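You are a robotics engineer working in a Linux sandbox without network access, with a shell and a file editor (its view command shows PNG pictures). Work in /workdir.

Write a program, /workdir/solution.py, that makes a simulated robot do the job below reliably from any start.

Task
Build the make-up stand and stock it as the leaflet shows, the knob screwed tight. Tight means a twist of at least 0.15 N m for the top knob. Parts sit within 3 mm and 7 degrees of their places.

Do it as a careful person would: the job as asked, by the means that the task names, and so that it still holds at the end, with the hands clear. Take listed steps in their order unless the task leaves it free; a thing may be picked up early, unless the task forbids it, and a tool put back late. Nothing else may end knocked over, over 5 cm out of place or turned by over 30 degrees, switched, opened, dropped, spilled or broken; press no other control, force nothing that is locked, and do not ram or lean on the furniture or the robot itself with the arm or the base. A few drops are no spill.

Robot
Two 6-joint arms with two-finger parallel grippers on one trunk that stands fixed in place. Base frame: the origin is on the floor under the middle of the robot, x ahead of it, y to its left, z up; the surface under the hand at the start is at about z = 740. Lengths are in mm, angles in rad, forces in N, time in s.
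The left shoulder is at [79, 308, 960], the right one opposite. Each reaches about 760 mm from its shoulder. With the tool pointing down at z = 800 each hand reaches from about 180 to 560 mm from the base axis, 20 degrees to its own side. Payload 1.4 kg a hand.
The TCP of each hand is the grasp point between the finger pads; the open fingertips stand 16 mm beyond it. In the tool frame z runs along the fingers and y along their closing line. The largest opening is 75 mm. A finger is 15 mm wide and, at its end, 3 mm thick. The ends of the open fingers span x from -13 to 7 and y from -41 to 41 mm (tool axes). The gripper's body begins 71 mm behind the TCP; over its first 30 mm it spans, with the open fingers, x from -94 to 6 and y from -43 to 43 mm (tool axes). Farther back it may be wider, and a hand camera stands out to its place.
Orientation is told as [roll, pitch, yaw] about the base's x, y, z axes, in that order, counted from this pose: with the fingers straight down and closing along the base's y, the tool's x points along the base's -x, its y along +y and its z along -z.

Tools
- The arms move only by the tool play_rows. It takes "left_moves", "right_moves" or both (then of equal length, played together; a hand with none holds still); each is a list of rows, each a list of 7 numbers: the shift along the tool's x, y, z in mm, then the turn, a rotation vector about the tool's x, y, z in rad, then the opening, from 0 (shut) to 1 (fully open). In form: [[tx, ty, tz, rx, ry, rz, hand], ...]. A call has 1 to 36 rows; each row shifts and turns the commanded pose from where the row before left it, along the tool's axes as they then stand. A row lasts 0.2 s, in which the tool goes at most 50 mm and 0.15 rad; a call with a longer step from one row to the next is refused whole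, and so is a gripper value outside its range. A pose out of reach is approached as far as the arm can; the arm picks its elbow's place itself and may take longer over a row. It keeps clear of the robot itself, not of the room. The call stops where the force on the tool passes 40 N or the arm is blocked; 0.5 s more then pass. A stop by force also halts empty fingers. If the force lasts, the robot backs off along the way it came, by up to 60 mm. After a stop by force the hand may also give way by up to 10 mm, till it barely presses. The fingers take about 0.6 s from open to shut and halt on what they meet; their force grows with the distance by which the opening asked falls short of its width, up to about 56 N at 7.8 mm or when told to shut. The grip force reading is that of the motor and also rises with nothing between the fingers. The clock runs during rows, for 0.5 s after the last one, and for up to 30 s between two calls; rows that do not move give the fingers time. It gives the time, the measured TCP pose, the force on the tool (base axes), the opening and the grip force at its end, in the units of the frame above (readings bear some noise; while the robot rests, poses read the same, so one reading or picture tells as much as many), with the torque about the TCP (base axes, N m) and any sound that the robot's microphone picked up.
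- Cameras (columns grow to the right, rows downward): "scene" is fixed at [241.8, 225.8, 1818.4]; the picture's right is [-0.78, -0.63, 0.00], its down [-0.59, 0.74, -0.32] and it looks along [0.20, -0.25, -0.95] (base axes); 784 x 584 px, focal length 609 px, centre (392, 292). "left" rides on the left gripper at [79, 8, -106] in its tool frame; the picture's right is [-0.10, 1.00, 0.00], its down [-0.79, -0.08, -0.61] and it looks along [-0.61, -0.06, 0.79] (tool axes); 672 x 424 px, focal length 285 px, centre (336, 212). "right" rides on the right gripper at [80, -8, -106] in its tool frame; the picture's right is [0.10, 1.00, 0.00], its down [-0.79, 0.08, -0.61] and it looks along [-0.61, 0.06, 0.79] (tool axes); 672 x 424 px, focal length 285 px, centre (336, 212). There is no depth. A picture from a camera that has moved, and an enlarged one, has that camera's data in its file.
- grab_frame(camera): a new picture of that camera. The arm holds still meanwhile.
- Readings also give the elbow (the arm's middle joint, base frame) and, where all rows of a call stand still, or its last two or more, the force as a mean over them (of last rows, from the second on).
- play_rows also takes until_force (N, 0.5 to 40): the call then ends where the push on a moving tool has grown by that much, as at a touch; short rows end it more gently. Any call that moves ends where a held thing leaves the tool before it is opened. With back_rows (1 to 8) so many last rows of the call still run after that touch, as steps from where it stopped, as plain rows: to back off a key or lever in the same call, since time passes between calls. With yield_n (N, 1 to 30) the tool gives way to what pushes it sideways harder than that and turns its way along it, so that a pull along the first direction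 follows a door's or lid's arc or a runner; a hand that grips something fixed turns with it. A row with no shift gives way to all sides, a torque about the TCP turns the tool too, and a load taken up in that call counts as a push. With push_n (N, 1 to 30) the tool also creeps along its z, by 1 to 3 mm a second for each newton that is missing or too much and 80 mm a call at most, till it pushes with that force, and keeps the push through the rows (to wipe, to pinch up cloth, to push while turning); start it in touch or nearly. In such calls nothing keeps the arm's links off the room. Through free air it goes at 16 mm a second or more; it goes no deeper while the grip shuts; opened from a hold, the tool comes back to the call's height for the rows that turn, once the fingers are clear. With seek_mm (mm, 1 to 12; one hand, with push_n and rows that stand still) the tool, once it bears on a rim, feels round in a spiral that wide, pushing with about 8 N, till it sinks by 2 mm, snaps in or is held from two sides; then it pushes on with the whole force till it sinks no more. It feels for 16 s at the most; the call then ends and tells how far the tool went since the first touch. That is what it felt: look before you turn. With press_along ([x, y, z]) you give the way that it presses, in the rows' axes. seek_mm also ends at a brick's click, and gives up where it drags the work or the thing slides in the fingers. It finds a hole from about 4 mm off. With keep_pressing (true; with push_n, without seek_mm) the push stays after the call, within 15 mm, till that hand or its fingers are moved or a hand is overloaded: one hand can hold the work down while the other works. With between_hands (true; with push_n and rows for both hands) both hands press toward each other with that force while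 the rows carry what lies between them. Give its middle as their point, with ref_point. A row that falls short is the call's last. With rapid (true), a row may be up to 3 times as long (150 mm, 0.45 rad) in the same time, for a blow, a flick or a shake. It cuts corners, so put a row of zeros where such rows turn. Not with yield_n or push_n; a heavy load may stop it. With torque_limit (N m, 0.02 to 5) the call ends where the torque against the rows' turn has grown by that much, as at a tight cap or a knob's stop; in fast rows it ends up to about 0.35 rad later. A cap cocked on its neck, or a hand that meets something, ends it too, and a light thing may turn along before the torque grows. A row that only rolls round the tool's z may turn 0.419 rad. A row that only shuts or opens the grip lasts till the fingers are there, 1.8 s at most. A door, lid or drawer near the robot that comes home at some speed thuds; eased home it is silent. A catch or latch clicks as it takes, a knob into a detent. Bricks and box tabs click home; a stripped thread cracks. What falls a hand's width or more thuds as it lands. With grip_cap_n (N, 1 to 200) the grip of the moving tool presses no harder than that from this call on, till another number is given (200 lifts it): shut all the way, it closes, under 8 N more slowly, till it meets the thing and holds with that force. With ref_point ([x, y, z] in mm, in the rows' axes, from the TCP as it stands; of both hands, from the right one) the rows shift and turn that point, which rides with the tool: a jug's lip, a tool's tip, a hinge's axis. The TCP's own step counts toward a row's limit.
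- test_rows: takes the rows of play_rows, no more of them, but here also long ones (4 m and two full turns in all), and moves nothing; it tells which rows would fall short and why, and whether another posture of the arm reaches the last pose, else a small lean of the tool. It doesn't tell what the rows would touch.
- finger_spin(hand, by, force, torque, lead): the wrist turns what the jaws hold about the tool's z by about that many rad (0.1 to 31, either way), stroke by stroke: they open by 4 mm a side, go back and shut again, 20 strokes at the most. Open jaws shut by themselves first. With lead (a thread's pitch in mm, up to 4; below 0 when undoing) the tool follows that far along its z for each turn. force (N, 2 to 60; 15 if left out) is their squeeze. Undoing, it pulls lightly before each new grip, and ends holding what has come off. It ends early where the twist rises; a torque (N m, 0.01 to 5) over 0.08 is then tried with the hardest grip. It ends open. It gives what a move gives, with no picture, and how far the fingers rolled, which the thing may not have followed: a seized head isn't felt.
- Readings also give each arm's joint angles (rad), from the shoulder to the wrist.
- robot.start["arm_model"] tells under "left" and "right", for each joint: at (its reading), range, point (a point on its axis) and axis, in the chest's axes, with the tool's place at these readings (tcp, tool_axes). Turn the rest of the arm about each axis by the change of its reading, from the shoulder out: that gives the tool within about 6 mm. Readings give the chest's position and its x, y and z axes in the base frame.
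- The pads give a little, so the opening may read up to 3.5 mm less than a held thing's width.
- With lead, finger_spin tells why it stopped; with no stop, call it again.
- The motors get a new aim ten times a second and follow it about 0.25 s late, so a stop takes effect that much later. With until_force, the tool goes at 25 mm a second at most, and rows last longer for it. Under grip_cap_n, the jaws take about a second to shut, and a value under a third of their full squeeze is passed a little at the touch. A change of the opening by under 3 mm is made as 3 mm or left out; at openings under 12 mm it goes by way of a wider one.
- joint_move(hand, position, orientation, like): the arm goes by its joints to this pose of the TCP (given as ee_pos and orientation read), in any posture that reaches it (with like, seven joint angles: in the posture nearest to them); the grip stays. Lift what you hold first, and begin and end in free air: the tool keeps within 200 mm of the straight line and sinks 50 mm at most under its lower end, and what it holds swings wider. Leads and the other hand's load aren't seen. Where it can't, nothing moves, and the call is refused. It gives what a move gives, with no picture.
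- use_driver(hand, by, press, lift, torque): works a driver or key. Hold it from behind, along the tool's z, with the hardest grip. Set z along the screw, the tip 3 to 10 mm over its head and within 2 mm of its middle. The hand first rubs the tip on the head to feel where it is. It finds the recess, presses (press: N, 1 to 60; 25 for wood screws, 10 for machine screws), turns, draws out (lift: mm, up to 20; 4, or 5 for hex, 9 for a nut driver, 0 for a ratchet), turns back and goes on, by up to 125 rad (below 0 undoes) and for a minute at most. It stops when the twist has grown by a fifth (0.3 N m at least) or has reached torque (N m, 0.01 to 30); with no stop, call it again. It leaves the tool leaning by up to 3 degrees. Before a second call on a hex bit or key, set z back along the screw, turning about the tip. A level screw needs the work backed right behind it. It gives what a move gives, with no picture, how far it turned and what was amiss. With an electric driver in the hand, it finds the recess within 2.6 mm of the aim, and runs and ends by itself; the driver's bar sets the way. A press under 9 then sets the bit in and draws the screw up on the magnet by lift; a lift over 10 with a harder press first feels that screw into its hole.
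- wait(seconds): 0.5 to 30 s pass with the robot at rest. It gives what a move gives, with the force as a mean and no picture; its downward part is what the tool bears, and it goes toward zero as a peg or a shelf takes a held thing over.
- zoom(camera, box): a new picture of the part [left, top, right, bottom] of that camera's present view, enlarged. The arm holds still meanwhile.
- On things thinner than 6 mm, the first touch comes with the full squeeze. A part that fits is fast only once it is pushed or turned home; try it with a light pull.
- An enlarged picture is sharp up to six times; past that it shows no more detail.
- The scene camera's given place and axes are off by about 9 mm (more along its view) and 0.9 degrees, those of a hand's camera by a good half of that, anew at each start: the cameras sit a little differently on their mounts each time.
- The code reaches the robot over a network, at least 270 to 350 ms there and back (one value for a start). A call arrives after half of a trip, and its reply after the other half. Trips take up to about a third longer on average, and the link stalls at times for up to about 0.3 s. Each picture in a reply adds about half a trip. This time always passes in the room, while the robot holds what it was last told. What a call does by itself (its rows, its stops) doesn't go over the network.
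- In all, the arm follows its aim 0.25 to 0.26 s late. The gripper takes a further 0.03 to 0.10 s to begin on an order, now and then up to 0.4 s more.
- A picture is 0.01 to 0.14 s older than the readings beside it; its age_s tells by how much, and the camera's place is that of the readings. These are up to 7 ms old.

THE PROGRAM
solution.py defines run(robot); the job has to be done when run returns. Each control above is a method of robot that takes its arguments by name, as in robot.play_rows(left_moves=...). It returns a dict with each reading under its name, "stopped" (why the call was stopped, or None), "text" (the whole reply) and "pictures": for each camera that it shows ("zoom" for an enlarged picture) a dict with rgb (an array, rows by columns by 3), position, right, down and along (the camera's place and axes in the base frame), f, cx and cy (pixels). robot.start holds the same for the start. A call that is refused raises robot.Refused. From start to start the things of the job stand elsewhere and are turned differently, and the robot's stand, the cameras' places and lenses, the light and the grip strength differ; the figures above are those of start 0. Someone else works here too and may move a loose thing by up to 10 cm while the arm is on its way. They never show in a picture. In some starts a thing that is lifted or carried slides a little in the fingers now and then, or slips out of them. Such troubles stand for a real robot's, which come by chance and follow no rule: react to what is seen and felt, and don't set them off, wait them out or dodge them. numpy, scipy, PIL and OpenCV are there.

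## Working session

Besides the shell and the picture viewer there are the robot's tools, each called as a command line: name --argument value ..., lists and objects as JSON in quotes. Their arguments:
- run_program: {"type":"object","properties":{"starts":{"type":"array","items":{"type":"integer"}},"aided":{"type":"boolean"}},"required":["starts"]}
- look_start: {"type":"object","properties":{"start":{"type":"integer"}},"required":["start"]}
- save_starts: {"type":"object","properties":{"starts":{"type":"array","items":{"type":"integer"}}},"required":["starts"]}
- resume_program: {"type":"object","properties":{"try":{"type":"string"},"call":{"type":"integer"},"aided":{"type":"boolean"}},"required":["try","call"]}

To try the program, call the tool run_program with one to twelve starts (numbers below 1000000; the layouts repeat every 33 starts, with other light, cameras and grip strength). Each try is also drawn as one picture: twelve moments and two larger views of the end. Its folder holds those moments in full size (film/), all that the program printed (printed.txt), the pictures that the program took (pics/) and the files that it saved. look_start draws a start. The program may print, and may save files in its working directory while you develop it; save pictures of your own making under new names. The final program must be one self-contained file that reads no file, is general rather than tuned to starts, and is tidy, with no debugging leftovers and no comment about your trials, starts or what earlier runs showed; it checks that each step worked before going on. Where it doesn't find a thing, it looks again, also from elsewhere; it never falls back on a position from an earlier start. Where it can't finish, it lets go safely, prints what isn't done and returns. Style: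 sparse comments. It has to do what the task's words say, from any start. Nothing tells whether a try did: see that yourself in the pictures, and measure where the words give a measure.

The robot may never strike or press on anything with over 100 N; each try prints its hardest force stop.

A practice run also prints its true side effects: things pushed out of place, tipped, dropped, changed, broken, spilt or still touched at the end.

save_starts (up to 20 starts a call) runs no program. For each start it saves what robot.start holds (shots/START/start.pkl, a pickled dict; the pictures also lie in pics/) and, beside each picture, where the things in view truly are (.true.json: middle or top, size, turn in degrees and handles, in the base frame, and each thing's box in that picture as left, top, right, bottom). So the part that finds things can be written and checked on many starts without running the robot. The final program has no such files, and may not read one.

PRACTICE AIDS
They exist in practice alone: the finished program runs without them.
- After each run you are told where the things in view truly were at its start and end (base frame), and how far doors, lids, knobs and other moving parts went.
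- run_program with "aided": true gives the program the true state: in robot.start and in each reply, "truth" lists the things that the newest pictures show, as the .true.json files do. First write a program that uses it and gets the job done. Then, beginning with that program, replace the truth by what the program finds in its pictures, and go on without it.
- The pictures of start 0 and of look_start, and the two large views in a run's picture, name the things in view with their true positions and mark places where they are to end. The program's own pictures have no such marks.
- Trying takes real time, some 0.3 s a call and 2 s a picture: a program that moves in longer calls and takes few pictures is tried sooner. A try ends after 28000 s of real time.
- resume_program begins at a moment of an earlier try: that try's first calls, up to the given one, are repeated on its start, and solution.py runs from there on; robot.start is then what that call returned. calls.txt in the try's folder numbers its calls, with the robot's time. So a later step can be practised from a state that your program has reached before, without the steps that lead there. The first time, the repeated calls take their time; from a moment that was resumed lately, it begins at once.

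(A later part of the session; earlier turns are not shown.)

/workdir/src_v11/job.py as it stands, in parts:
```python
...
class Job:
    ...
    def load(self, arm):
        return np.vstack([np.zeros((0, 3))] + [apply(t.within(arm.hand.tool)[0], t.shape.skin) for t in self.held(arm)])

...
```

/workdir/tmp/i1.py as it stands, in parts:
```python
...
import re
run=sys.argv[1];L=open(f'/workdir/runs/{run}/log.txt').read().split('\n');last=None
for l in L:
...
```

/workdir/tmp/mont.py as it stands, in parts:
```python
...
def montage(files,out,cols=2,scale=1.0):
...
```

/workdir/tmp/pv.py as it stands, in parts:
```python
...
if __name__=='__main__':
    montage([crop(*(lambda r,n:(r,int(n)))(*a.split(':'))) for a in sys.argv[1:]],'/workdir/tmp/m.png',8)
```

```bash
cd /workdir; cat src/arm.py; tail -75 solution.py
```

```text
from contextlib import suppress

from plan import *

SLACK = np.array([0.05, 0.38, 0.28, 0.66, 0.35, 0.4]) * DEG


class Trouble(Exception):
    pass


class Arm:
    """Moves one arm by rows; poses given to it are where the fingers are truly to be."""

    def __init__(self, world, name):
        self.world, self.robot, self.name, self.hand = world, world.robot, name, world.hands[name]
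        self.told, self.synced, self.grasp = self.hand.read, False, None
        self.gap, self.lead, self.push, self.twist = 75.0, np.zeros(6), 0.0, 0.0

    def pose(self):
        return self.hand.tool.pose()

    def reading(self, T):
        """What the joints read when the fingers truly stand at T."""
        joints = self.hand.joints
        q = solve(self.name, T @ inv(self.hand.tool.within(joints)[0]))[0]
        return 2 * q - joints.true(q)

    def command(self, T):
        q = np.clip(self.reading(T) + self.lead, LOW + 0.005, HIGH - 0.005)
        q[2] = max(q[2], CRANK + 0.06)
        return forward(self.name, q)[-1]

    def lag(self):
        return solve(self.name, self.told)[0] - self.hand.joints.q

    def trim(self, share=1.0):
        """Makes up from now on for what the joints lag behind their command."""
        if self.push > 13:
            raise Trouble("something is in the way")
        self.lead = self.lead + share * (np.clip(self.lag(), -0.07, 0.07) - self.lead)

    def sync(self):
        """After a stop the commanded pose is known only roughly; this sets it anew."""
        if not self.synced or self.gap and np.abs(self.lag()).max() > 2.2 * DEG:
            T = self.command(self.pose())
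            yaw, pitch, roll = Rot.from_matrix(T[:3, :3] @ DOWN).as_euler("ZYX")
            like = np.insert(self.hand.joints.q, 2, 0).tolist()
            with suppress(self.robot.Refused):
                reply = self.robot.joint_move(hand=self.name, position=T[:3, 3].tolist(), orientation=[roll, pitch, yaw], like=like)
                self.world.note(reply)
                self.told, self.synced = T, True

    def play(self, steps):
        for k in range(0, len(steps), 36):
            rows = np.c_[steps[k:k + 36], np.full(len(steps[k:k + 36]), self.gap / 75)]
            try:
                reply = self.robot.play_rows(**{self.name + "_moves": rows.tolist()})
            except self.robot.Refused as refusal:
                raise Trouble(str(refusal))
            self.world.note(reply)
            self.push, self.twist = reply[self.name + "_ft_force"][2], reply[self.name + "_ft_torque"][2]
            for row in rows:
                self.told = nudge(self.told, row[:6])
            halted = reply["stopped"] or "would meet" in reply["text"] and "the robot is in its own way"
            if halted or "out of reach" in reply["text"]:
                self.told, self.synced = self.hand.read, False
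            if halted:
                raise Trouble(halted)

    def slide(self, *targets, pace=10.0, still=0):
        """Goes straight from target to target, by at most pace mm a row."""
        poses = [self.told]
        for T in targets:
            A, B = poses[-1], self.command(T)
            n = int(travel(np.array([A, B]))[0] / pace) + 1
            poses += list(nudge(A, np.outer(np.arange(1, n + 1) / n, offset(A, B))))
        poses = np.array(poses + poses[-1:] * still)
        self.play(offset(poses[:-1], poses[1:]))

    def sidestep(self, T, lag):
        """A short move off the way down, on which the tool trails by lag; joints that turn back get a head start."""
        lead, here = self.lead, self.reading(self.pose())
        down, way = (np.clip((self.reading(U) - here) / (0.3 * DEG), -1, 1) for U in (raised(self.pose(), -9), T))
        self.lead = lead + SLACK * (way - down)
        self.slide(raised(T, -lag), pace=2.5, still=1)
        self.lead = lead

    def withdraw(self, T, pace):
        """Goes back the way it came; the wrist sticks most, so it gets a head start."""
        self.lead[3] = SLACK[3] * np.clip((self.reading(T)[3] - self.hand.joints.q[3]) / (2 * DEG), -1, 1)
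        self.slide(self.pose(), T, pace=pace)

    def follow(self, way, clear):
        """Goes through postures, slowly where there is little room and toward the end."""
        steps = travel(forward(self.name, way)[-1]) + 1e-6
        left = np.cumsum(steps[::-1])[::-1]
        ticks = np.r_[0, np.cumsum(steps / np.clip(np.minimum(clear[1:] + 6, 14 + left / 3), 10, 42))]
        at = np.linspace(0, ticks[-1], int(ticks[-1]) + 2)[1:]
        self.slide(*forward(self.name, np.array([np.interp(at, ticks, q) for q in way.T]).T)[-1], pace=47, still=1)

    def grip(self, gap):
        self.gap = float(np.clip(gap, 0, 75))
        self.play(np.zeros((1, 6)))
        """Makes one move toward getting the things of a kind into their seats."""
        world = self.world
        world.watch_table()
        if any(t.missed > 1 and t.parent is None for t in world.things):
            self.scan()
        things = [t for t in world.all(kind) if t.seat is None and not t.lost]
        if not things or any(t.lost for t in world.things):
            self.search()
            things = [t for t in world.all(kind) if t.seat is None and not t.lost]
        if world.one("base").lost:
            raise DeadEnd("the stand is not to be found")
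        for daring in (0, 10, 20):
            self.plan.daring = daring
            move = things and self.plan.next_move(things, self.free_seats(kind))
            if move:
                break
        else:
            for thing in things:
                self.visit(thing.middle())
            raise DeadEnd("it is out of reach" if things else "it is not to be found")
        self.plan.failed.append(move)
        if self.take(move):
            (self.shift_stand if move.thing.kind == "base" else self.put)(self.arms[move.hand], move.thing, move.seat)
        self.plan.failed.pop()

    def free_seats(self, kind):
        return [s for s in self.seats[kind] if all(t.seat is not s for t in self.world.things)]

    def done(self, kind):
        return bool(self.seats) and not self.free_seats(kind) and (self.tight or kind != "knob")

    def undone(self):
        return [kind for kind in ORDER if not self.done(kind)]

    def build(self):
        """Works on the first step of the leaflet that is not done, till all are."""
        tries, troubles = Counter(), Counter()
        if not self.seats:
            self.survey()
        while self.undone():
            kind = self.undone()[0]
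            tries[kind] += 1
            if tries[kind] > 14 + 4 * len(self.seats[kind]):
                raise Trouble(f"{kind}: it does not stay in its seat")
            try:
                if self.free_seats(kind):
                    self.step(kind)
                else:
                    Screwing(self).run()
                    self.tight = True
            except Exception as trouble:
                print(f"Setback with the {kind}: {str(trouble).split(';')[0]}")
                self.recover()
                troubles[kind] += 3 if isinstance(trouble, DeadEnd) else 1
                if troubles[kind] > 7:
                    raise Trouble(f"{kind}: {trouble}")
            with suppress(Trouble):
                self.review()

    def finish(self):
        for arm in self.arms.values():
            with suppress(Trouble):
                self.park(arm)
        undone = ", ".join(self.undone())
        print("Not done: " + undone if undone else "The stand is built and stocked, and its knob is tight.")


def run(robot):
    job = Job(robot)
    try:
        job.build()
    except Exception as trouble:
        print("Gave up:", trouble)
        job.free_hands()
    job.finish()
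```

run_program --starts '[20,21,22,23,24,25,26,27,28,29,30,31]'

```text
start 20: the program ran to its end; ended at 2567 s after 1226 calls; force stops 3, the hardest at 40 N; side effects: mo lipstick0 on the floor; picture: runs/044_start20/film.png
truly, at the start (base frame, mm): large tier middle [527.0, 135.0, 750.0], turned -91.0 degrees; small tier middle [459.0, -258.0, 753.0], turned 106.0 degrees; divider panel middle [383.0, 306.0, 786.0], turned -95.0 degrees; night cream jar middle [289.0, 58.0, 759.0], turned 5.0 degrees; nail varnish bottle middle [350.0, 102.0, 774.0], turned -139.0 degrees; navy lipstick middle [299.0, -82.0, 776.0], turned -80.0 degrees; divider panel middle [421.0, 303.0, 786.0], turned -95.0 degrees; night cream jar middle [345.0, 166.0, 759.0], turned 67.0 degrees; nail varnish bottle middle [405.0, -418.0, 774.0], turned 104.0 degrees; navy lipstick middle [346.0, -81.0, 776.0], turned 157.0 degrees; divider panel middle [459.0, 300.0, 786.0], turned -95.0 degrees; night cream jar middle [560.0, 281.0, 759.0], turned 46.0 degrees; nail varnish bottle middle [364.0, 53.0, 774.0], turned 178.0 degrees; navy lipstick middle [592.0, -268.0, 776.0], turned 145.0 degrees; divider panel middle [497.0, 296.0, 786.0], turned -95.0 degrees; night cream jar middle [334.0, -7.0, 759.0], turned -113.0 degrees
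truly, at the end (base frame, mm): large tier middle [440.0, -45.0, 764.0], turned -109.0 degrees; small tier middle [441.0, -44.0, 847.0], turned 72.0 degrees; divider panel middle [456.0, 0.0, 796.0], turned 71.0 degrees; nail varnish bottle middle [491.0, -61.0, 872.0], turned -169.0 degrees; divider panel middle [395.0, -29.0, 796.0], turned 161.0 degrees; night cream jar middle [391.0, -69.0, 777.0], turned 8.0 degrees; nail varnish bottle middle [390.0, -28.0, 872.0], turned -179.0 degrees; navy lipstick middle [465.0, -92.0, 874.0], turned 84.0 degrees; night cream jar middle [489.0, -21.0, 777.0], turned -109.0 degrees; nail varnish bottle middle [457.0, 6.0, 872.0], turned -160.0 degrees; navy lipstick middle [417.0, 3.0, 874.0], turned 165.0 degrees; divider panel middle [424.0, -91.0, 796.0], turned 71.0 degrees; night cream jar middle [416.0, 5.0, 777.0], turned -94.0 degrees; nail varnish bottle middle [424.0, -95.0, 872.0], turned 178.0 degrees; navy lipstick middle [394.0, -69.0, 874.0], turned 3.0 degrees; top knob middle [440.0, -45.0, 875.0], turned 67.0 degrees
Setback with the large tier: it is gone
Setback with the jar: it does not go in
Setback with the lipstick: it is not to be found
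Setback with the lipstick: it is not to be found
Setback with the lipstick: it is not to be found
Gave up: lipstick: it is not to be found
Not done: lipstick

start 21: the program ran to its end; ended at 1328 s after 652 calls; force stops 0; side effects: none; picture: runs/044_start21/film.png
truly, at the start (base frame, mm): large tier middle [475.0, 200.0, 750.0], turned -90.0 degrees; small tier middle [533.0, -175.0, 753.0], turned 19.0 degrees; divider panel middle [428.0, 337.0, 786.0], turned -83.0 degrees; night cream jar middle [330.0, 281.0, 759.0], turned 113.0 degrees; nail varnish bottle middle [327.0, -320.0, 774.0], turned 54.0 degrees; navy lipstick middle [274.0, -129.0, 776.0], turned 46.0 degrees; divider panel middle [465.0, 342.0, 786.0], turned -83.0 degrees; night cream jar middle [656.0, 311.0, 759.0], turned 9.0 degrees; nail varnish bottle middle [362.0, -186.0, 774.0], turned -88.0 degrees; navy lipstick middle [425.0, -352.0, 776.0], turned 13.0 degrees; divider panel middle [503.0, 346.0, 786.0], turned -83.0 degrees; night cream jar middle [324.0, 84.0, 759.0], turned -27.0 degrees; nail varnish bottle middle [473.0, -334.0, 774.0], turned -82.0 degrees; navy lipstick middle [471.0, -417.0, 776.0], turned -152.0 degrees; divider panel middle [541.0, 350.0, 786.0], turned -83.0 degrees; night cream jar middle [335.0, -57.0, 759.0], turned 164.0 degrees
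truly, at the end (base frame, mm): large tier middle [440.0, 1.0, 764.0], turned -110.0 degrees; small tier middle [439.0, 1.0, 847.0], turned 70.0 degrees; divider panel middle [395.0, 17.0, 796.0], turned -20.0 degrees; night cream jar middle [389.0, -22.0, 777.0], turned 42.0 degrees; nail varnish bottle middle [421.0, -49.0, 872.0], turned 126.0 degrees; navy lipstick middle [487.0, 24.0, 874.0], turned 108.0 degrees; divider panel middle [422.0, -45.0, 796.0], turned -110.0 degrees; night cream jar middle [415.0, 51.0, 777.0], turned -55.0 degrees; nail varnish bottle middle [458.0, 51.0, 872.0], turned -52.0 degrees; navy lipstick middle [391.0, -22.0, 874.0], turned 51.0 degrees; divider panel middle [486.0, -16.0, 796.0], turned -20.0 degrees; night cream jar middle [464.0, -49.0, 777.0], turned 177.0 degrees; nail varnish bottle middle [489.0, -17.0, 872.0], turned -65.0 degrees; navy lipstick middle [417.0, 50.0, 874.0], turned -109.0 degrees; divider panel middle [456.0, 46.0, 796.0], turned -110.0 degrees; night cream jar middle [490.0, 26.0, 777.0], turned -50.0 degrees
Setback with the jar: stopped in row 9 (right hand): the held thing left the tool
The stand is built and stocked, and its knob is tight.

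start 22: the program ran to its end; ended at 1563 s after 824 calls; force stops 0; side effects: none; picture: runs/044_start22/film.png
truly, at the start (base frame, mm): large tier middle [632.0, 247.0, 750.0], turned -87.0 degrees; small tier middle [626.0, -145.0, 753.0], turned 68.0 degrees; divider panel middle [503.0, 404.0, 786.0], turned -90.0 degrees; night cream jar middle [416.0, 387.0, 759.0], turned -24.0 degrees; nail varnish bottle middle [416.0, 173.0, 774.0], turned 29.0 degrees; navy lipstick middle [410.0, -188.0, 776.0], turned 115.0 degrees; divider panel middle [541.0, 405.0, 786.0], turned -90.0 degrees; night cream jar middle [584.0, 530.0, 759.0], turned 52.0 degrees; nail varnish bottle middle [519.0, -416.0, 774.0], turned -101.0 degrees; navy lipstick middle [431.0, -267.0, 776.0], turned -53.0 degrees; divider panel middle [579.0, 405.0, 786.0], turned -90.0 degrees; night cream jar middle [371.0, -90.0, 759.0], turned 139.0 degrees; nail varnish bottle middle [440.0, -102.0, 774.0], turned 109.0 degrees; navy lipstick middle [442.0, -49.0, 776.0], turned -107.0 degrees; divider panel middle [617.0, 405.0, 786.0], turned -90.0 degrees; night cream jar middle [433.0, 100.0, 759.0], turned -149.0 degrees
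truly, at the end (base frame, mm): large tier middle [485.0, 52.0, 764.0], turned -153.0 degrees; small tier middle [485.0, 52.0, 847.0], turned 115.0 degrees; divider panel middle [464.0, 95.0, 796.0], turned 117.0 degrees; night cream jar middle [503.0, 106.0, 777.0], turned 37.0 degrees; nail varnish bottle middle [462.0, 101.0, 872.0], turned 37.0 degrees; navy lipstick middle [503.0, 102.0, 874.0], turned 137.0 degrees; divider panel middle [529.0, 74.0, 796.0], turned 27.0 degrees; night cream jar middle [433.0, 69.0, 777.0], turned 10.0 degrees; nail varnish bottle middle [437.0, 29.0, 872.0], turned -52.0 degrees; navy lipstick middle [434.0, 70.0, 874.0], turned 0.0 degrees; divider panel middle [443.0, 30.0, 796.0], turned -153.0 degrees; night cream jar middle [469.0, 0.0, 777.0], turned 140.0 degrees; nail varnish bottle middle [532.0, 75.0, 872.0], turned 146.0 degrees; navy lipstick middle [536.0, 35.0, 874.0], turned -115.0 degrees; divider panel middle [507.0, 10.0, 796.0], turned 117.0 degrees; nail varnish bottle middle [508.0, 5.0, 872.0], turned -110.0 degrees
Setback with the panel: it does not go down
The stand is built and stocked, and its knob is tight.

start 23: the program ran to its end; ended at 1320 s after 662 calls; force stops 0; side effects: none; picture: runs/044_start23/film.png
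truly, at the start (base frame, mm): large tier middle [581.0, 143.0, 750.0], turned -96.0 degrees; small tier middle [513.0, -276.0, 753.0], turned -84.0 degrees; divider panel middle [435.0, 293.0, 786.0], turned -67.0 degrees; night cream jar middle [366.0, 256.0, 759.0], turned -134.0 degrees; nail varnish bottle middle [391.0, 171.0, 774.0], turned 51.0 degrees; navy lipstick middle [574.0, -424.0, 776.0], turned 144.0 degrees; divider panel middle [470.0, 308.0, 786.0], turned -67.0 degrees; night cream jar middle [604.0, 359.0, 759.0], turned 2.0 degrees; nail varnish bottle middle [431.0, -157.0, 774.0], turned 7.0 degrees; navy lipstick middle [532.0, -493.0, 776.0], turned 26.0 degrees; divider panel middle [505.0, 323.0, 786.0], turned -67.0 degrees; night cream jar middle [401.0, -33.0, 759.0], turned -9.0 degrees; nail varnish bottle middle [609.0, -160.0, 774.0], turned -21.0 degrees; navy lipstick middle [650.0, -296.0, 776.0], turned -4.0 degrees; divider panel middle [540.0, 338.0, 786.0], turned -67.0 degrees; night cream jar middle [413.0, 84.0, 759.0], turned 177.0 degrees
truly, at the end (base frame, mm): large tier middle [439.0, 26.0, 764.0], turned 116.0 degrees; small tier middle [439.0, 27.0, 847.0], turned -64.0 degrees; divider panel middle [482.0, 47.0, 796.0], turned -154.0 degrees; night cream jar middle [421.0, -26.0, 777.0], turned -135.0 degrees; nail varnish bottle middle [415.0, 74.0, 872.0], turned 23.0 degrees; navy lipstick middle [389.0, 45.0, 874.0], turned -150.0 degrees; divider panel middle [459.0, -18.0, 796.0], turned 116.0 degrees; night cream jar middle [457.0, 80.0, 777.0], turned -121.0 degrees; nail varnish bottle middle [462.0, -22.0, 872.0], turned 14.0 degrees; navy lipstick middle [488.0, 9.0, 874.0], turned 66.0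 degrees; divider panel middle [417.0, 70.0, 796.0], turned -65.0 degrees; nail varnish bottle middle [487.0, 50.0, 872.0], turned -8.0 degrees; navy lipstick middle [457.0, 76.0, 874.0], turned 30.0 degrees; divider panel middle [395.0, 5.0, 796.0], turned -154.0 degrees; night cream jar middle [386.0, 45.0, 777.0], turned 134.0 degrees; nail varnish bottle middle [392.0, 4.0, 872.0], turned 114.0 degrees
The stand is built and stocked, and its knob is tight.

start 24: the program ran to its end; ended at 1308 s after 695 calls; force stops 0; side effects: none; picture: runs/044_start24/film.png
truly, at the start (base frame, mm): large tier middle [429.0, 253.0, 750.0], turned -89.0 degrees; small tier middle [468.0, -127.0, 753.0], turned 7.0 degrees; divider panel middle [403.0, 426.0, 786.0], turned -90.0 degrees; night cream jar middle [264.0, 453.0, 759.0], turned -108.0 degrees; nail varnish bottle middle [264.0, 147.0, 774.0], turned -83.0 degrees; navy lipstick middle [278.0, -331.0, 776.0], turned 151.0 degrees; divider panel middle [441.0, 425.0, 786.0], turned -90.0 degrees; night cream jar middle [232.0, 201.0, 759.0], turned 0.0 degrees; nail varnish bottle middle [312.0, -104.0, 774.0], turned 78.0 degrees; navy lipstick middle [305.0, -197.0, 776.0], turned -80.0 degrees; divider panel middle [479.0, 425.0, 786.0], turned -90.0 degrees; night cream jar middle [277.0, 295.0, 759.0], turned 138.0 degrees; nail varnish bottle middle [363.0, -323.0, 774.0], turned 142.0 degrees; navy lipstick middle [540.0, 17.0, 776.0], turned 40.0 degrees; divider panel middle [517.0, 425.0, 786.0], turned -90.0 degrees; night cream jar middle [249.0, 381.0, 759.0], turned -97.0 degrees
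truly, at the end (base frame, mm): large tier middle [394.0, 50.0, 764.0], turned -123.0 degrees; small tier middle [394.0, 50.0, 847.0], turned 58.0 degrees; divider panel middle [368.0, 9.0, 796.0], turned 57.0 degrees; night cream jar middle [381.0, 104.0, 777.0], turned 91.0 degrees; nail varnish bottle middle [439.0, 22.0, 872.0], turned -104.0 degrees; navy lipstick middle [406.0, -1.0, 874.0], turned -105.0 degrees; divider panel middle [354.0, 76.0, 796.0], turned 147.0 degrees; nail varnish bottle middle [422.0, 94.0, 872.0], turned 111.0 degrees; navy lipstick middle [342.0, 38.0, 874.0], turned -66.0 degrees; divider panel middle [421.0, 90.0, 796.0], turned 57.0 degrees; nail varnish bottle middle [366.0, 6.0, 872.0], turned -161.0 degrees; navy lipstick middle [446.0, 61.0, 874.0], turned 38.0 degrees; nail varnish bottle middle [349.0, 78.0, 872.0], turned 171.0 degrees; navy lipstick middle [383.0, 102.0, 874.0], turned -171.0 degrees; top knob middle [394.0, 50.0, 875.0], turned 23.0 degrees
Setback with the small tier: stopped in row 5 (right hand): the held thing left the tool
Setback with the knob: stopped in row 5 (left hand): the held thing left the tool
Setback with the knob: stopped in row 5 (left hand): the held thing left the tool
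The stand is built and stocked, and its knob is tight.

start 25: the program ran to its end; ended at 1262 s after 634 calls; force stops 0; side effects: none; picture: runs/044_start25/film.png
truly, at the start (base frame, mm): large tier middle [417.0, 220.0, 750.0], turned -80.0 degrees; small tier middle [487.0, -160.0, 753.0], turned -85.0 degrees; divider panel middle [310.0, 376.0, 786.0], turned -79.0 degrees; night cream jar middle [254.0, 222.0, 759.0], turned 150.0 degrees; nail varnish bottle middle [346.0, -192.0, 774.0], turned -56.0 degrees; navy lipstick middle [328.0, 16.0, 776.0], turned -180.0 degrees; divider panel middle [347.0, 384.0, 786.0], turned -79.0 degrees; night cream jar middle [582.0, -21.0, 759.0], turned -109.0 degrees; nail varnish bottle middle [403.0, -432.0, 774.0], turned 11.0 degrees; navy lipstick middle [388.0, -365.0, 776.0], turned -155.0 degrees; divider panel middle [384.0, 391.0, 786.0], turned -79.0 degrees; night cream jar middle [592.0, 238.0, 759.0], turned -95.0 degrees; nail varnish bottle middle [654.0, -220.0, 774.0], turned 81.0 degrees; navy lipstick middle [376.0, -482.0, 776.0], turned -61.0 degrees; divider panel middle [422.0, 399.0, 786.0], turned -79.0 degrees; night cream jar middle [293.0, 67.0, 759.0], turned -11.0 degrees
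truly, at the end (base frame, mm): large tier middle [439.0, 0.0, 764.0], turned -92.0 degrees; small tier middle [439.0, 0.0, 847.0], turned -94.0 degrees; divider panel middle [391.0, 1.0, 796.0], turned 178.0 degrees; night cream jar middle [400.0, -38.0, 777.0], turned 108.0 degrees; nail varnish bottle middle [437.0, -53.0, 872.0], turned -53.0 degrees; navy lipstick middle [478.0, 35.0, 874.0], turned -162.0 degrees; divider panel middle [441.0, 47.0, 796.0], turned 88.0 degrees; nail varnish bottle middle [442.0, 53.0, 872.0], turned 86.0 degrees; navy lipstick middle [399.0, -35.0, 874.0], turned -101.0 degrees; night cream jar middle [402.0, 40.0, 777.0], turned -140.0 degrees; nail varnish bottle middle [493.0, -2.0, 872.0], turned 102.0 degrees; navy lipstick middle [474.0, -40.0, 874.0], turned 10.0 degrees; divider panel middle [438.0, -49.0, 796.0], turned 88.0 degrees; night cream jar middle [479.0, 37.0, 777.0], turned -29.0 degrees; nail varnish bottle middle [387.0, 3.0, 872.0], turned 2.0 degrees; navy lipstick middle [405.0, 40.0, 874.0], turned -50.0 degrees
Setback with the jar: it is gone
The stand is built and stocked, and its knob is tight.

start 26: the program ran to its end; ended at 1182 s after 609 calls; force stops 0; side effects: none; picture: runs/044_start26/film.png
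truly, at the start (base frame, mm): large tier middle [536.0, 150.0, 750.0], turned 95.0 degrees; small tier middle [480.0, -227.0, 753.0], turned -86.0 degrees; divider panel middle [421.0, 333.0, 786.0], turned -93.0 degrees; night cream jar middle [549.0, 438.0, 759.0], turned -164.0 degrees; nail varnish bottle middle [600.0, -54.0, 774.0], turned -35.0 degrees; navy lipstick middle [600.0, -358.0, 776.0], turned -9.0 degrees; divider panel middle [459.0, 331.0, 786.0], turned -93.0 degrees; night cream jar middle [327.0, 8.0, 759.0], turned -66.0 degrees; nail varnish bottle middle [286.0, -60.0, 774.0], turned -121.0 degrees; navy lipstick middle [608.0, -284.0, 776.0], turned 22.0 degrees; divider panel middle [496.0, 328.0, 786.0], turned -93.0 degrees; night cream jar middle [287.0, -142.0, 759.0], turned -82.0 degrees; nail varnish bottle middle [283.0, -233.0, 774.0], turned -78.0 degrees; navy lipstick middle [598.0, -147.0, 776.0], turned -80.0 degrees; divider panel middle [534.0, 326.0, 786.0], turned -93.0 degrees; night cream jar middle [363.0, 300.0, 759.0], turned -178.0 degrees
truly, at the end (base frame, mm): large tier middle [438.0, -49.0, 764.0], turned 86.0 degrees; small tier middle [438.0, -49.0, 847.0], turned -95.0 degrees; divider panel middle [391.0, -45.0, 796.0], turned 176.0 degrees; night cream jar middle [402.0, -8.0, 777.0], turned 136.0 degrees; nail varnish bottle middle [491.0, -53.0, 872.0], turned -65.0 degrees; navy lipstick middle [471.0, -90.0, 874.0], turned 49.0 degrees; divider panel middle [442.0, -2.0, 796.0], turned 86.0 degrees; night cream jar middle [396.0, -86.0, 777.0], turned -73.0 degrees; nail varnish bottle middle [384.0, -44.0, 872.0], turned -152.0 degrees; navy lipstick middle [404.0, -7.0, 874.0], turned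 56.0 degrees; divider panel middle [434.0, -98.0, 796.0], turned 85.0 degrees; night cream jar middle [474.0, -91.0, 777.0], turned 133.0 degrees; nail varnish bottle middle [432.0, -102.0, 872.0], turned -137.0 degrees; navy lipstick middle [479.0, -14.0, 874.0], turned -76.0 degrees; divider panel middle [486.0, -53.0, 796.0], turned 175.0 degrees; night cream jar middle [479.0, -12.0, 777.0], turned -138.0 degrees
The stand is built and stocked, and its knob is tight.

start 27: the program ran to its end; ended at 1431 s after 643 calls; force stops 0; side effects: none; picture: runs/044_start27/film.png
truly, at the start (base frame, mm): large tier middle [507.0, 158.0, 750.0], turned 172.0 degrees; small tier middle [567.0, -239.0, 753.0], turned -94.0 degrees; divider panel middle [459.0, 343.0, 786.0], turned -101.0 degrees; night cream jar middle [759.0, 314.0, 759.0], turned 21.0 degrees; nail varnish bottle middle [639.0, -46.0, 774.0], turned 88.0 degrees; navy lipstick middle [742.0, -275.0, 776.0], turned 71.0 degrees; divider panel middle [496.0, 336.0, 786.0], turned -101.0 degrees; night cream jar middle [399.0, -218.0, 759.0], turned -83.0 degrees; nail varnish bottle middle [484.0, -387.0, 774.0], turned 71.0 degrees; navy lipstick middle [444.0, -66.0, 776.0], turned -67.0 degrees; divider panel middle [533.0, 329.0, 786.0], turned -101.0 degrees; night cream jar middle [410.0, 13.0, 759.0], turned 83.0 degrees; nail varnish bottle middle [426.0, -398.0, 774.0], turned -162.0 degrees; navy lipstick middle [683.0, -415.0, 776.0], turned 89.0 degrees; divider panel middle [571.0, 323.0, 786.0], turned -101.0 degrees; night cream jar middle [378.0, -74.0, 759.0], turned 166.0 degrees
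truly, at the end (base frame, mm): large tier middle [429.0, -26.0, 764.0], turned 89.0 degrees; small tier middle [428.0, -26.0, 847.0], turned -94.0 degrees; divider panel middle [381.0, -25.0, 796.0], turned 179.0 degrees; night cream jar middle [468.0, 12.0, 777.0], turned -114.0 degrees; nail varnish bottle middle [671.0, -45.0, 754.0], turned 91.0 degrees; navy lipstick middle [742.0, -275.0, 776.0], turned 71.0 degrees; divider panel middle [430.0, 22.0, 796.0], turned 89.0 degrees; night cream jar middle [390.0, 14.0, 777.0], turned -68.0 degrees; nail varnish bottle middle [424.0, -79.0, 872.0], turned 98.0 degrees; navy lipstick middle [444.0, -157.0, 776.0], turned -55.0 degrees; nail varnish bottle middle [431.0, 27.0, 872.0], turned -112.0 degrees; navy lipstick middle [683.0, -415.0, 776.0], turned 89.0 degrees; divider panel middle [476.0, -27.0, 796.0], turned 179.0 degrees; nail varnish bottle middle [375.0, -23.0, 872.0], turned -10.0 degrees; navy lipstick middle [600.0, -367.0, 776.0], turned -128.0 degrees; top knob middle [429.0, -26.0, 875.0], turned 63.0 degrees
Setback with the large tier: stopped in row 4 (right hand): the held thing left the tool
Setback with the varnish: it is out of reach
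Setback with the varnish: it is out of reach
Setback with the varnish: it is out of reach
Gave up: varnish: it is out of reach
Not done: varnish, lipstick

start 28: the program ran to its end; ended at 1276 s after 657 calls; force stops 0; side effects: none; picture: runs/044_start28/film.png
truly, at the start (base frame, mm): large tier middle [578.0, 126.0, 750.0], turned -87.0 degrees; small tier middle [488.0, -332.0, 753.0], turned -94.0 degrees; divider panel middle [455.0, 287.0, 786.0], turned -83.0 degrees; night cream jar middle [369.0, 227.0, 759.0], turned 12.0 degrees; nail varnish bottle middle [386.0, -200.0, 774.0], turned 154.0 degrees; navy lipstick middle [390.0, -117.0, 776.0], turned 5.0 degrees; divider panel middle [492.0, 292.0, 786.0], turned -83.0 degrees; night cream jar middle [391.0, 65.0, 759.0], turned 8.0 degrees; nail varnish bottle middle [421.0, -448.0, 774.0], turned -98.0 degrees; navy lipstick middle [343.0, -253.0, 776.0], turned -16.0 degrees; divider panel middle [530.0, 296.0, 786.0], turned -83.0 degrees; night cream jar middle [642.0, -114.0, 759.0], turned -56.0 degrees; nail varnish bottle middle [369.0, -475.0, 774.0], turned 63.0 degrees; navy lipstick middle [328.0, -167.0, 776.0], turned 13.0 degrees; divider panel middle [568.0, 301.0, 786.0], turned -83.0 degrees; night cream jar middle [340.0, -33.0, 759.0], turned -53.0 degrees
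truly, at the end (base frame, mm): large tier middle [450.0, -37.0, 764.0], turned 174.0 degrees; small tier middle [449.0, -36.0, 847.0], turned -95.0 degrees; divider panel middle [402.0, -32.0, 796.0], turned -6.0 degrees; night cream jar middle [415.0, 6.0, 777.0], turned 155.0 degrees; nail varnish bottle middle [444.0, -90.0, 872.0], turned 155.0 degrees; navy lipstick middle [416.0, 5.0, 874.0], turned 11.0 degrees; divider panel middle [455.0, 11.0, 796.0], turned -95.0 degrees; night cream jar middle [493.0, 0.0, 777.0], turned -55.0 degrees; nail varnish bottle middle [397.0, -32.0, 872.0], turned -43.0 degrees; navy lipstick middle [408.0, -70.0, 874.0], turned 13.0 degrees; divider panel middle [446.0, -84.0, 796.0], turned 85.0 degrees; night cream jar middle [486.0, -79.0, 777.0], turned 75.0 degrees; nail varnish bottle middle [502.0, -42.0, 872.0], turned 119.0 degrees; navy lipstick middle [491.0, -2.0, 874.0], turned 17.0 degrees; night cream jar middle [408.0, -73.0, 777.0], turned 25.0 degrees; nail varnish bottle middle [455.0, 16.0, 872.0], turned 79.0 degrees
The stand is built and stocked, and its knob is tight.

start 29: the program ran to its end; ended at 1205 s after 598 calls; force stops 0; side effects: none; picture: runs/044_start29/film.png
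truly, at the start (base frame, mm): large tier middle [513.0, 285.0, 750.0], turned -178.0 degrees; small tier middle [433.0, -96.0, 753.0], turned 106.0 degrees; divider panel middle [419.0, 518.0, 786.0], turned -109.0 degrees; night cream jar middle [355.0, 259.0, 759.0], turned 109.0 degrees; nail varnish bottle middle [229.0, 273.0, 774.0], turned -114.0 degrees; navy lipstick middle [432.0, -289.0, 776.0], turned 103.0 degrees; divider panel middle [455.0, 505.0, 786.0], turned -109.0 degrees; night cream jar middle [280.0, 57.0, 759.0], turned -127.0 degrees; nail varnish bottle middle [378.0, -255.0, 774.0], turned -91.0 degrees; navy lipstick middle [228.0, -318.0, 776.0], turned -127.0 degrees; divider panel middle [490.0, 493.0, 786.0], turned -109.0 degrees; night cream jar middle [316.0, 404.0, 759.0], turned 70.0 degrees; nail varnish bottle middle [289.0, -145.0, 774.0], turned -15.0 degrees; navy lipstick middle [281.0, -84.0, 776.0], turned 144.0 degrees; divider panel middle [526.0, 480.0, 786.0], turned -109.0 degrees; night cream jar middle [273.0, -10.0, 759.0], turned -178.0 degrees
truly, at the end (base frame, mm): large tier middle [401.0, 105.0, 764.0], turned 137.0 degrees; small tier middle [402.0, 106.0, 847.0], turned 137.0 degrees; divider panel middle [368.0, 70.0, 796.0], turned 47.0 degrees; night cream jar middle [346.0, 102.0, 777.0], turned 64.0 degrees; nail varnish bottle middle [362.0, 142.0, 872.0], turned -85.0 degrees; navy lipstick middle [403.0, 53.0, 874.0], turned 159.0 degrees; divider panel middle [436.0, 72.0, 796.0], turned 136.0 degrees; night cream jar middle [404.0, 50.0, 777.0], turned -82.0 degrees; nail varnish bottle middle [365.0, 66.0, 872.0], turned -31.0 degrees; navy lipstick middle [455.0, 108.0, 874.0],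 turned -77.0 degrees; divider panel middle [367.0, 138.0, 796.0], turned 137.0 degrees; nail varnish bottle middle [437.0, 145.0, 872.0], turned 33.0 degrees; navy lipstick middle [399.0, 159.0, 874.0], turned -160.0 degrees; divider panel middle [435.0, 141.0, 796.0], turned 47.0 degrees; night cream jar middle [399.0, 160.0, 777.0], turned 164.0 degrees; nail varnish bottle middle [440.0, 70.0, 872.0], turned -96.0 degrees
The stand is built and stocked, and its knob is tight.

start 30: the program ran to its end; ended at 1227 s after 607 calls; force stops 0; side effects: none; picture: runs/044_start30/film.png
truly, at the start (base frame, mm): large tier middle [402.0, 198.0, 750.0], turned -92.0 degrees; small tier middle [467.0, -333.0, 753.0], turned 143.0 degrees; divider panel middle [369.0, 401.0, 786.0], turned -113.0 degrees; night cream jar middle [251.0, 324.0, 759.0], turned -43.0 degrees; nail varnish bottle middle [325.0, -178.0, 774.0], turned -82.0 degrees; navy lipstick middle [560.0, -9.0, 776.0], turned 131.0 degrees; divider panel middle [404.0, 386.0, 786.0], turned -113.0 degrees; night cream jar middle [244.0, 249.0, 759.0], turned -76.0 degrees; nail varnish bottle middle [237.0, -321.0, 774.0], turned 21.0 degrees; navy lipstick middle [527.0, -141.0, 776.0], turned -153.0 degrees; divider panel middle [439.0, 371.0, 786.0], turned -113.0 degrees; night cream jar middle [244.0, 159.0, 759.0], turned -141.0 degrees; nail varnish bottle middle [260.0, -62.0, 774.0], turned -25.0 degrees; navy lipstick middle [402.0, -172.0, 776.0], turned 111.0 degrees; divider panel middle [474.0, 356.0, 786.0], turned -113.0 degrees; night cream jar middle [253.0, 21.0, 759.0], turned -60.0 degrees
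truly, at the end (base frame, mm): large tier middle [394.0, 3.0, 764.0], turned -127.0 degrees; small tier middle [394.0, 4.0, 847.0], turned -124.0 degrees; divider panel middle [365.0, -36.0, 796.0], turned 54.0 degrees; nail varnish bottle middle [365.0, -41.0, 872.0], turned -75.0 degrees; navy lipstick middle [385.0, 56.0, 874.0], turned 135.0 degrees; divider panel middle [433.0, -25.0, 796.0], turned 144.0 degrees; night cream jar middle [339.0, -7.0, 777.0], turned -163.0 degrees; nail varnish bottle middle [439.0, -26.0, 872.0], turned 94.0 degrees; navy lipstick middle [446.0, 14.0, 874.0], turned -130.0 degrees; divider panel middle [355.0, 32.0, 796.0], turned 144.0 degrees; night cream jar middle [384.0, 58.0, 777.0], turned -125.0 degrees; nail varnish bottle middle [350.0, 34.0, 872.0], turned 13.0 degrees; navy lipstick middle [405.0, -49.0, 874.0], turned 115.0 degrees; divider panel middle [423.0, 42.0, 796.0], turned 54.0 degrees; night cream jar middle [404.0, -52.0, 777.0], turned 123.0 degrees; nail varnish bottle middle [423.0, 47.0, 872.0], turned -109.0 degrees
The stand is built and stocked, and its knob is tight.

start 31: the program ran to its end; ended at 1257 s after 635 calls; force stops 0; side effects: none; picture: runs/044_start31/film.png
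truly, at the start (base frame, mm): large tier middle [483.0, 225.0, 750.0], turned 91.0 degrees; small tier middle [531.0, -117.0, 753.0], turned -80.0 degrees; divider panel middle [398.0, 399.0, 786.0], turned -100.0 degrees; night cream jar middle [337.0, 521.0, 759.0], turned 117.0 degrees; nail varnish bottle middle [609.0, 95.0, 774.0], turned -86.0 degrees; navy lipstick middle [388.0, -85.0, 776.0], turned -19.0 degrees; divider panel middle [435.0, 392.0, 786.0], turned -100.0 degrees; night cream jar middle [289.0, 412.0, 759.0], turned 33.0 degrees; nail varnish bottle middle [288.0, 78.0, 774.0], turned 162.0 degrees; navy lipstick middle [315.0, -292.0, 776.0], turned -172.0 degrees; divider panel middle [473.0, 385.0, 786.0], turned -100.0 degrees; night cream jar middle [321.0, -82.0, 759.0], turned 105.0 degrees; nail varnish bottle middle [410.0, -249.0, 774.0], turned -110.0 degrees; navy lipstick middle [551.0, 71.0, 776.0], turned 2.0 degrees; divider panel middle [510.0, 379.0, 786.0], turned -100.0 degrees; night cream jar middle [304.0, 248.0, 759.0], turned -77.0 degrees
truly, at the end (base frame, mm): large tier middle [443.0, 50.0, 764.0], turned 74.0 degrees; small tier middle [443.0, 51.0, 847.0], turned -106.0 degrees; divider panel middle [429.0, 3.0, 796.0], turned 73.0 degrees; nail varnish bottle middle [495.0, 37.0, 872.0], turned -80.0 degrees; navy lipstick middle [489.0, 77.0, 874.0], turned 10.0 degrees; divider panel middle [398.0, 63.0, 796.0], turned 164.0 degrees; night cream jar middle [415.0, 99.0, 777.0], turned -22.0 degrees; nail varnish bottle middle [457.0, 102.0, 872.0], turned -148.0 degrees; navy lipstick middle [397.0, 25.0, 874.0], turned 168.0 degrees; divider panel middle [457.0, 96.0, 796.0], turned 74.0 degrees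; night cream jar middle [395.0, 22.0, 777.0], turned 76.0 degrees; nail varnish bottle middle [429.0, 0.0, 872.0], turned -72.0 degrees; navy lipstick middle [418.0, 97.0, 874.0], turned 48.0 degrees; divider panel middle [489.0, 37.0, 796.0], turned 164.0 degrees; night cream jar middle [471.0, 1.0, 777.0], turned -42.0 degrees; nail varnish bottle middle [392.0, 65.0, 872.0], turned -145.0 degrees
The stand is built and stocked, and its knob is tight.
```

```bash
cd /workdir; du -sh runs/044_start2[07]; ls runs/044_start20 runs/044_start20/film; ls runs/044_start20/pics | wc -l; cat runs/044_start20/printed.txt | head -30; head -5 runs/044_start20/calls.txt; df -h /workdir | tail -1
```

```text
211M	runs/044_start20
114M	runs/044_start27
runs/044_start20:
calls.txt
film
film.png
pics
printed.txt
solution.py

runs/044_start20/film:
00_0s.png
01_75s.png
02_137s.png
03_229s.png
04_372s.png
05_578s.png
06_935s.png
07_1157s.png
08_1434s.png
09_1776s.png
10_2189s.png
11_2567s.png
1014
Setback with the large tier: it is gone
Setback with the jar: it does not go in
Setback with the lipstick: it is not to be found
Setback with the lipstick: it is not to be found
Setback with the lipstick: it is not to be found
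Gave up: lipstick: it is not to be found
Not done: lipstick
1 1.4 s joint_move
2 6.3 s play_rows
3 7.4 s joint_move
4 10.1 s play_rows
5 10.5 s grab_frame
/dev/vda        252G   18G   64G  22% /
```

View /workdir/runs/044_start20/film.png

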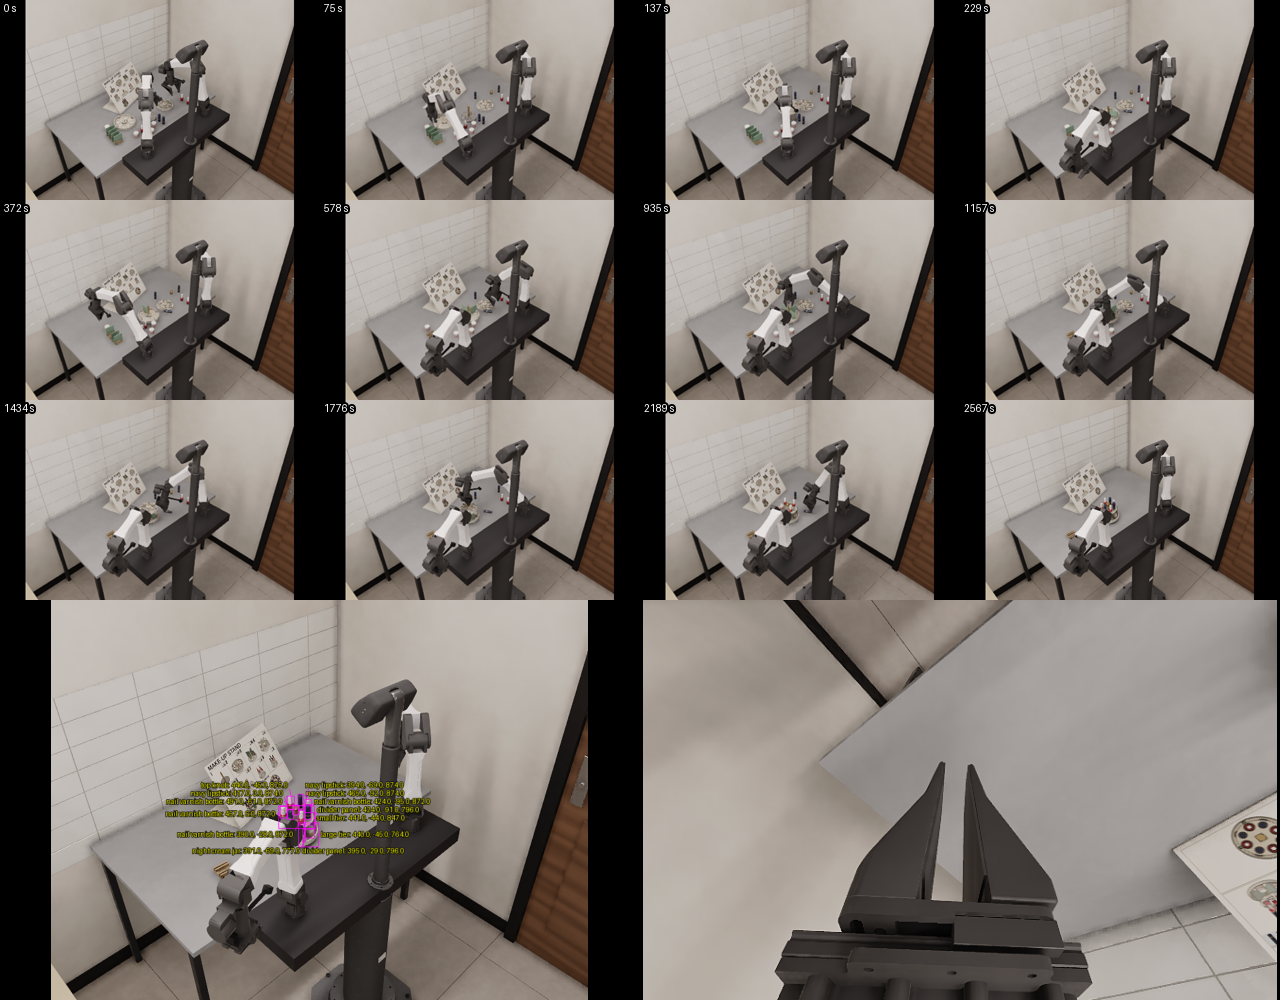

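View /workdir/runs/044_start27/film.png

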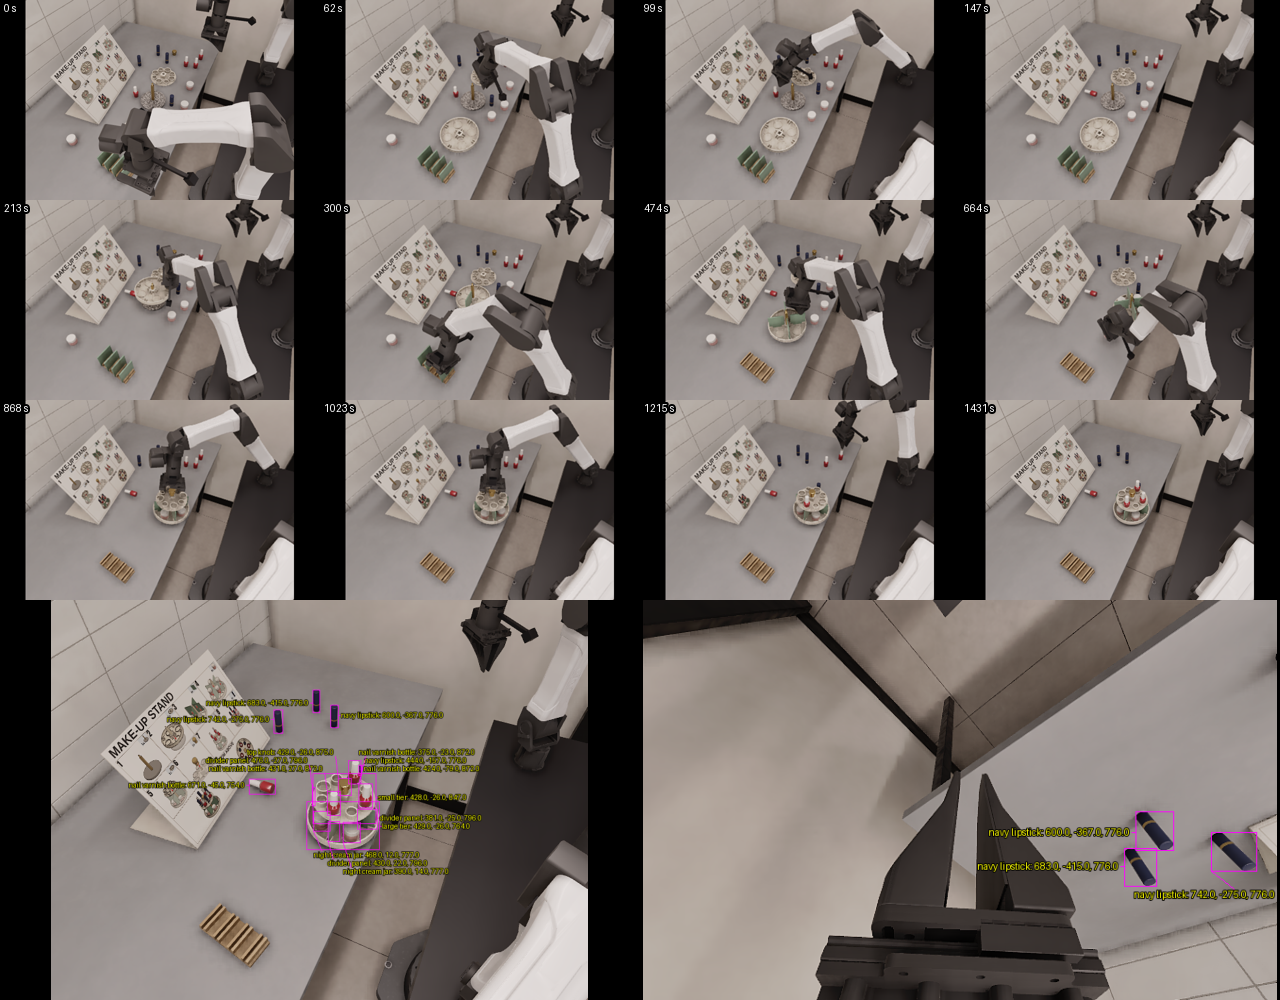

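```bash
cd /workdir; cat tmp/mont.py; grep -vE "s (play_rows|zoom|grab_frame|joint_move)$" runs/044_start20/calls.txt | head; grep joint_move runs/044_start20/calls.txt | tr '\n' ';'; echo; ls runs/044_start20/pics | head -8; cat runs/044_start20/pics/$(ls runs/044_start20/pics | grep json | sed -n 30p)
```

```text
import sys,cv2,numpy as np
def montage(files,out,cols=2,scale=1.0):
    ims=[cv2.imread(f) if isinstance(f,str) else f for f in files]
    ims=[cv2.resize(i,None,fx=scale,fy=scale,interpolation=cv2.INTER_AREA) if scale!=1 else i for i in ims]
    h=max(i.shape[0] for i in ims);w=max(i.shape[1] for i in ims)
    rows=(len(ims)+cols-1)//cols
    M=np.zeros((rows*h,cols*w,3),np.uint8)
    for k,i in enumerate(ims):
        M[k//cols*h:k//cols*h+i.shape[0],k%cols*w:k%cols*w+i.shape[1]]=i
    cv2.imwrite(out,M)
if __name__=='__main__':
    montage(sys.argv[4:],sys.argv[1],int(sys.argv[2]),float(sys.argv[3]))
1 1.4 s joint_move;3 7.4 s joint_move;88 199.8 s joint_move;492 1065.1 s joint_move;501 1081.3 s joint_move;556 1195.8 s joint_move;835 1819.2 s joint_move;
000_left.json
000_left.png
000_right.json
000_right.png
000_scene.json
000_scene.png
006_scene.json
006_scene.png
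{"position": [299.5, 11.5, 957.1], "right": [-0.1643, 0.9832, 0.0796], "down": [0.4521, 0.0033, 0.892], "along": [0.8768, 0.1825, -0.445], "f": 435.6, "cx": 514.3, "cy": 324.5, "age_s": 0.086}
```

```bash
cd /workdir; cat > tmp/v1.py <<'E'
import sys,glob,json,os,cv2,numpy as np
from mont import montage
run=sys.argv[1];d=f'/workdir/runs/{run}/'
calls=[l.split() for l in open(d+'calls.txt')]
pc=[(int(c[0]),float(c[1])) for c in calls if c[3] in('zoom','grab_frame')]
fs=[f for f in sorted(glob.glob(d+'pics/*.png'),key=lambda f:int(os.path.basename(f).split('_')[0])) if not os.path.basename(f).startswith('000')]
P=[]
for f in fs:
    j=json.load(open(f[:-3]+'json'));P.append((int(os.path.basename(f).split('_')[0]),f,j))
T={int(c[0]):float(c[1]) for c in calls}
def show(sel,out,cols,w=330):
    ims=[]
    for n,f,j in sel:
        im=cv2.imread(f);im=cv2.resize(im,(w,w*im.shape[0]//im.shape[1]),interpolation=cv2.INTER_AREA)
        cv2.putText(im,f"{n} t{T.get(n,0):.0f}",(3,14),0,.5,(0,255,255),1);ims.append(im)
    montage(ims,out,cols)
if __name__=='__main__':
    mode,a,b=sys.argv[2],int(sys.argv[3]),int(sys.argv[4]);step=int(sys.argv[5]) if len(sys.argv)>5 else 1
    sel=[p for p in P if a<=p[0]<=b and (mode=='all' or (p[2]['position'][2]>1500)==(mode=='scene'))][::step]
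    print(len(P),len(pc),len(sel),[p[0] for p in sel]);cols=int(sys.argv[6]) if len(sys.argv)>6 else 5;show(sel,'/workdir/tmp/m.png',cols,1600//cols)
E
python tmp/v1.py 044_start20 scene 0 760 1 6; ls runs/044_start20/pics | grep png | sed -n '4,14p' | tr '\n' ' '; sed -n 5,20p runs/044_start20/calls.txt | tr '\n' ';'
```

```text
504 504 31 [6, 7, 8, 9, 10, 27, 37, 38, 39, 40, 41, 90, 117, 162, 164, 165, 166, 167, 272, 332, 385, 437, 546, 547, 548, 549, 550, 596, 638, 685, 734]
006_scene.png 007_zoom.png 008_zoom.png 009_zoom.png 010_zoom.png 013_right.png 016_right.png 017_zoom.png 021_left.png 024_left.png 025_zoom.png 5 10.5 s grab_frame;6 11.5 s zoom;7 12.1 s zoom;8 12.6 s zoom;9 13.2 s zoom;10 46.3 s play_rows;11 46.8 s grab_frame;12 52.7 s play_rows;13 53.1 s grab_frame;14 54.9 s zoom;15 59.0 s play_rows;16 64.0 s play_rows;17 64.4 s grab_frame;18 67.7 s play_rows;19 68.1 s grab_frame;20 70.2 s zoom;
```

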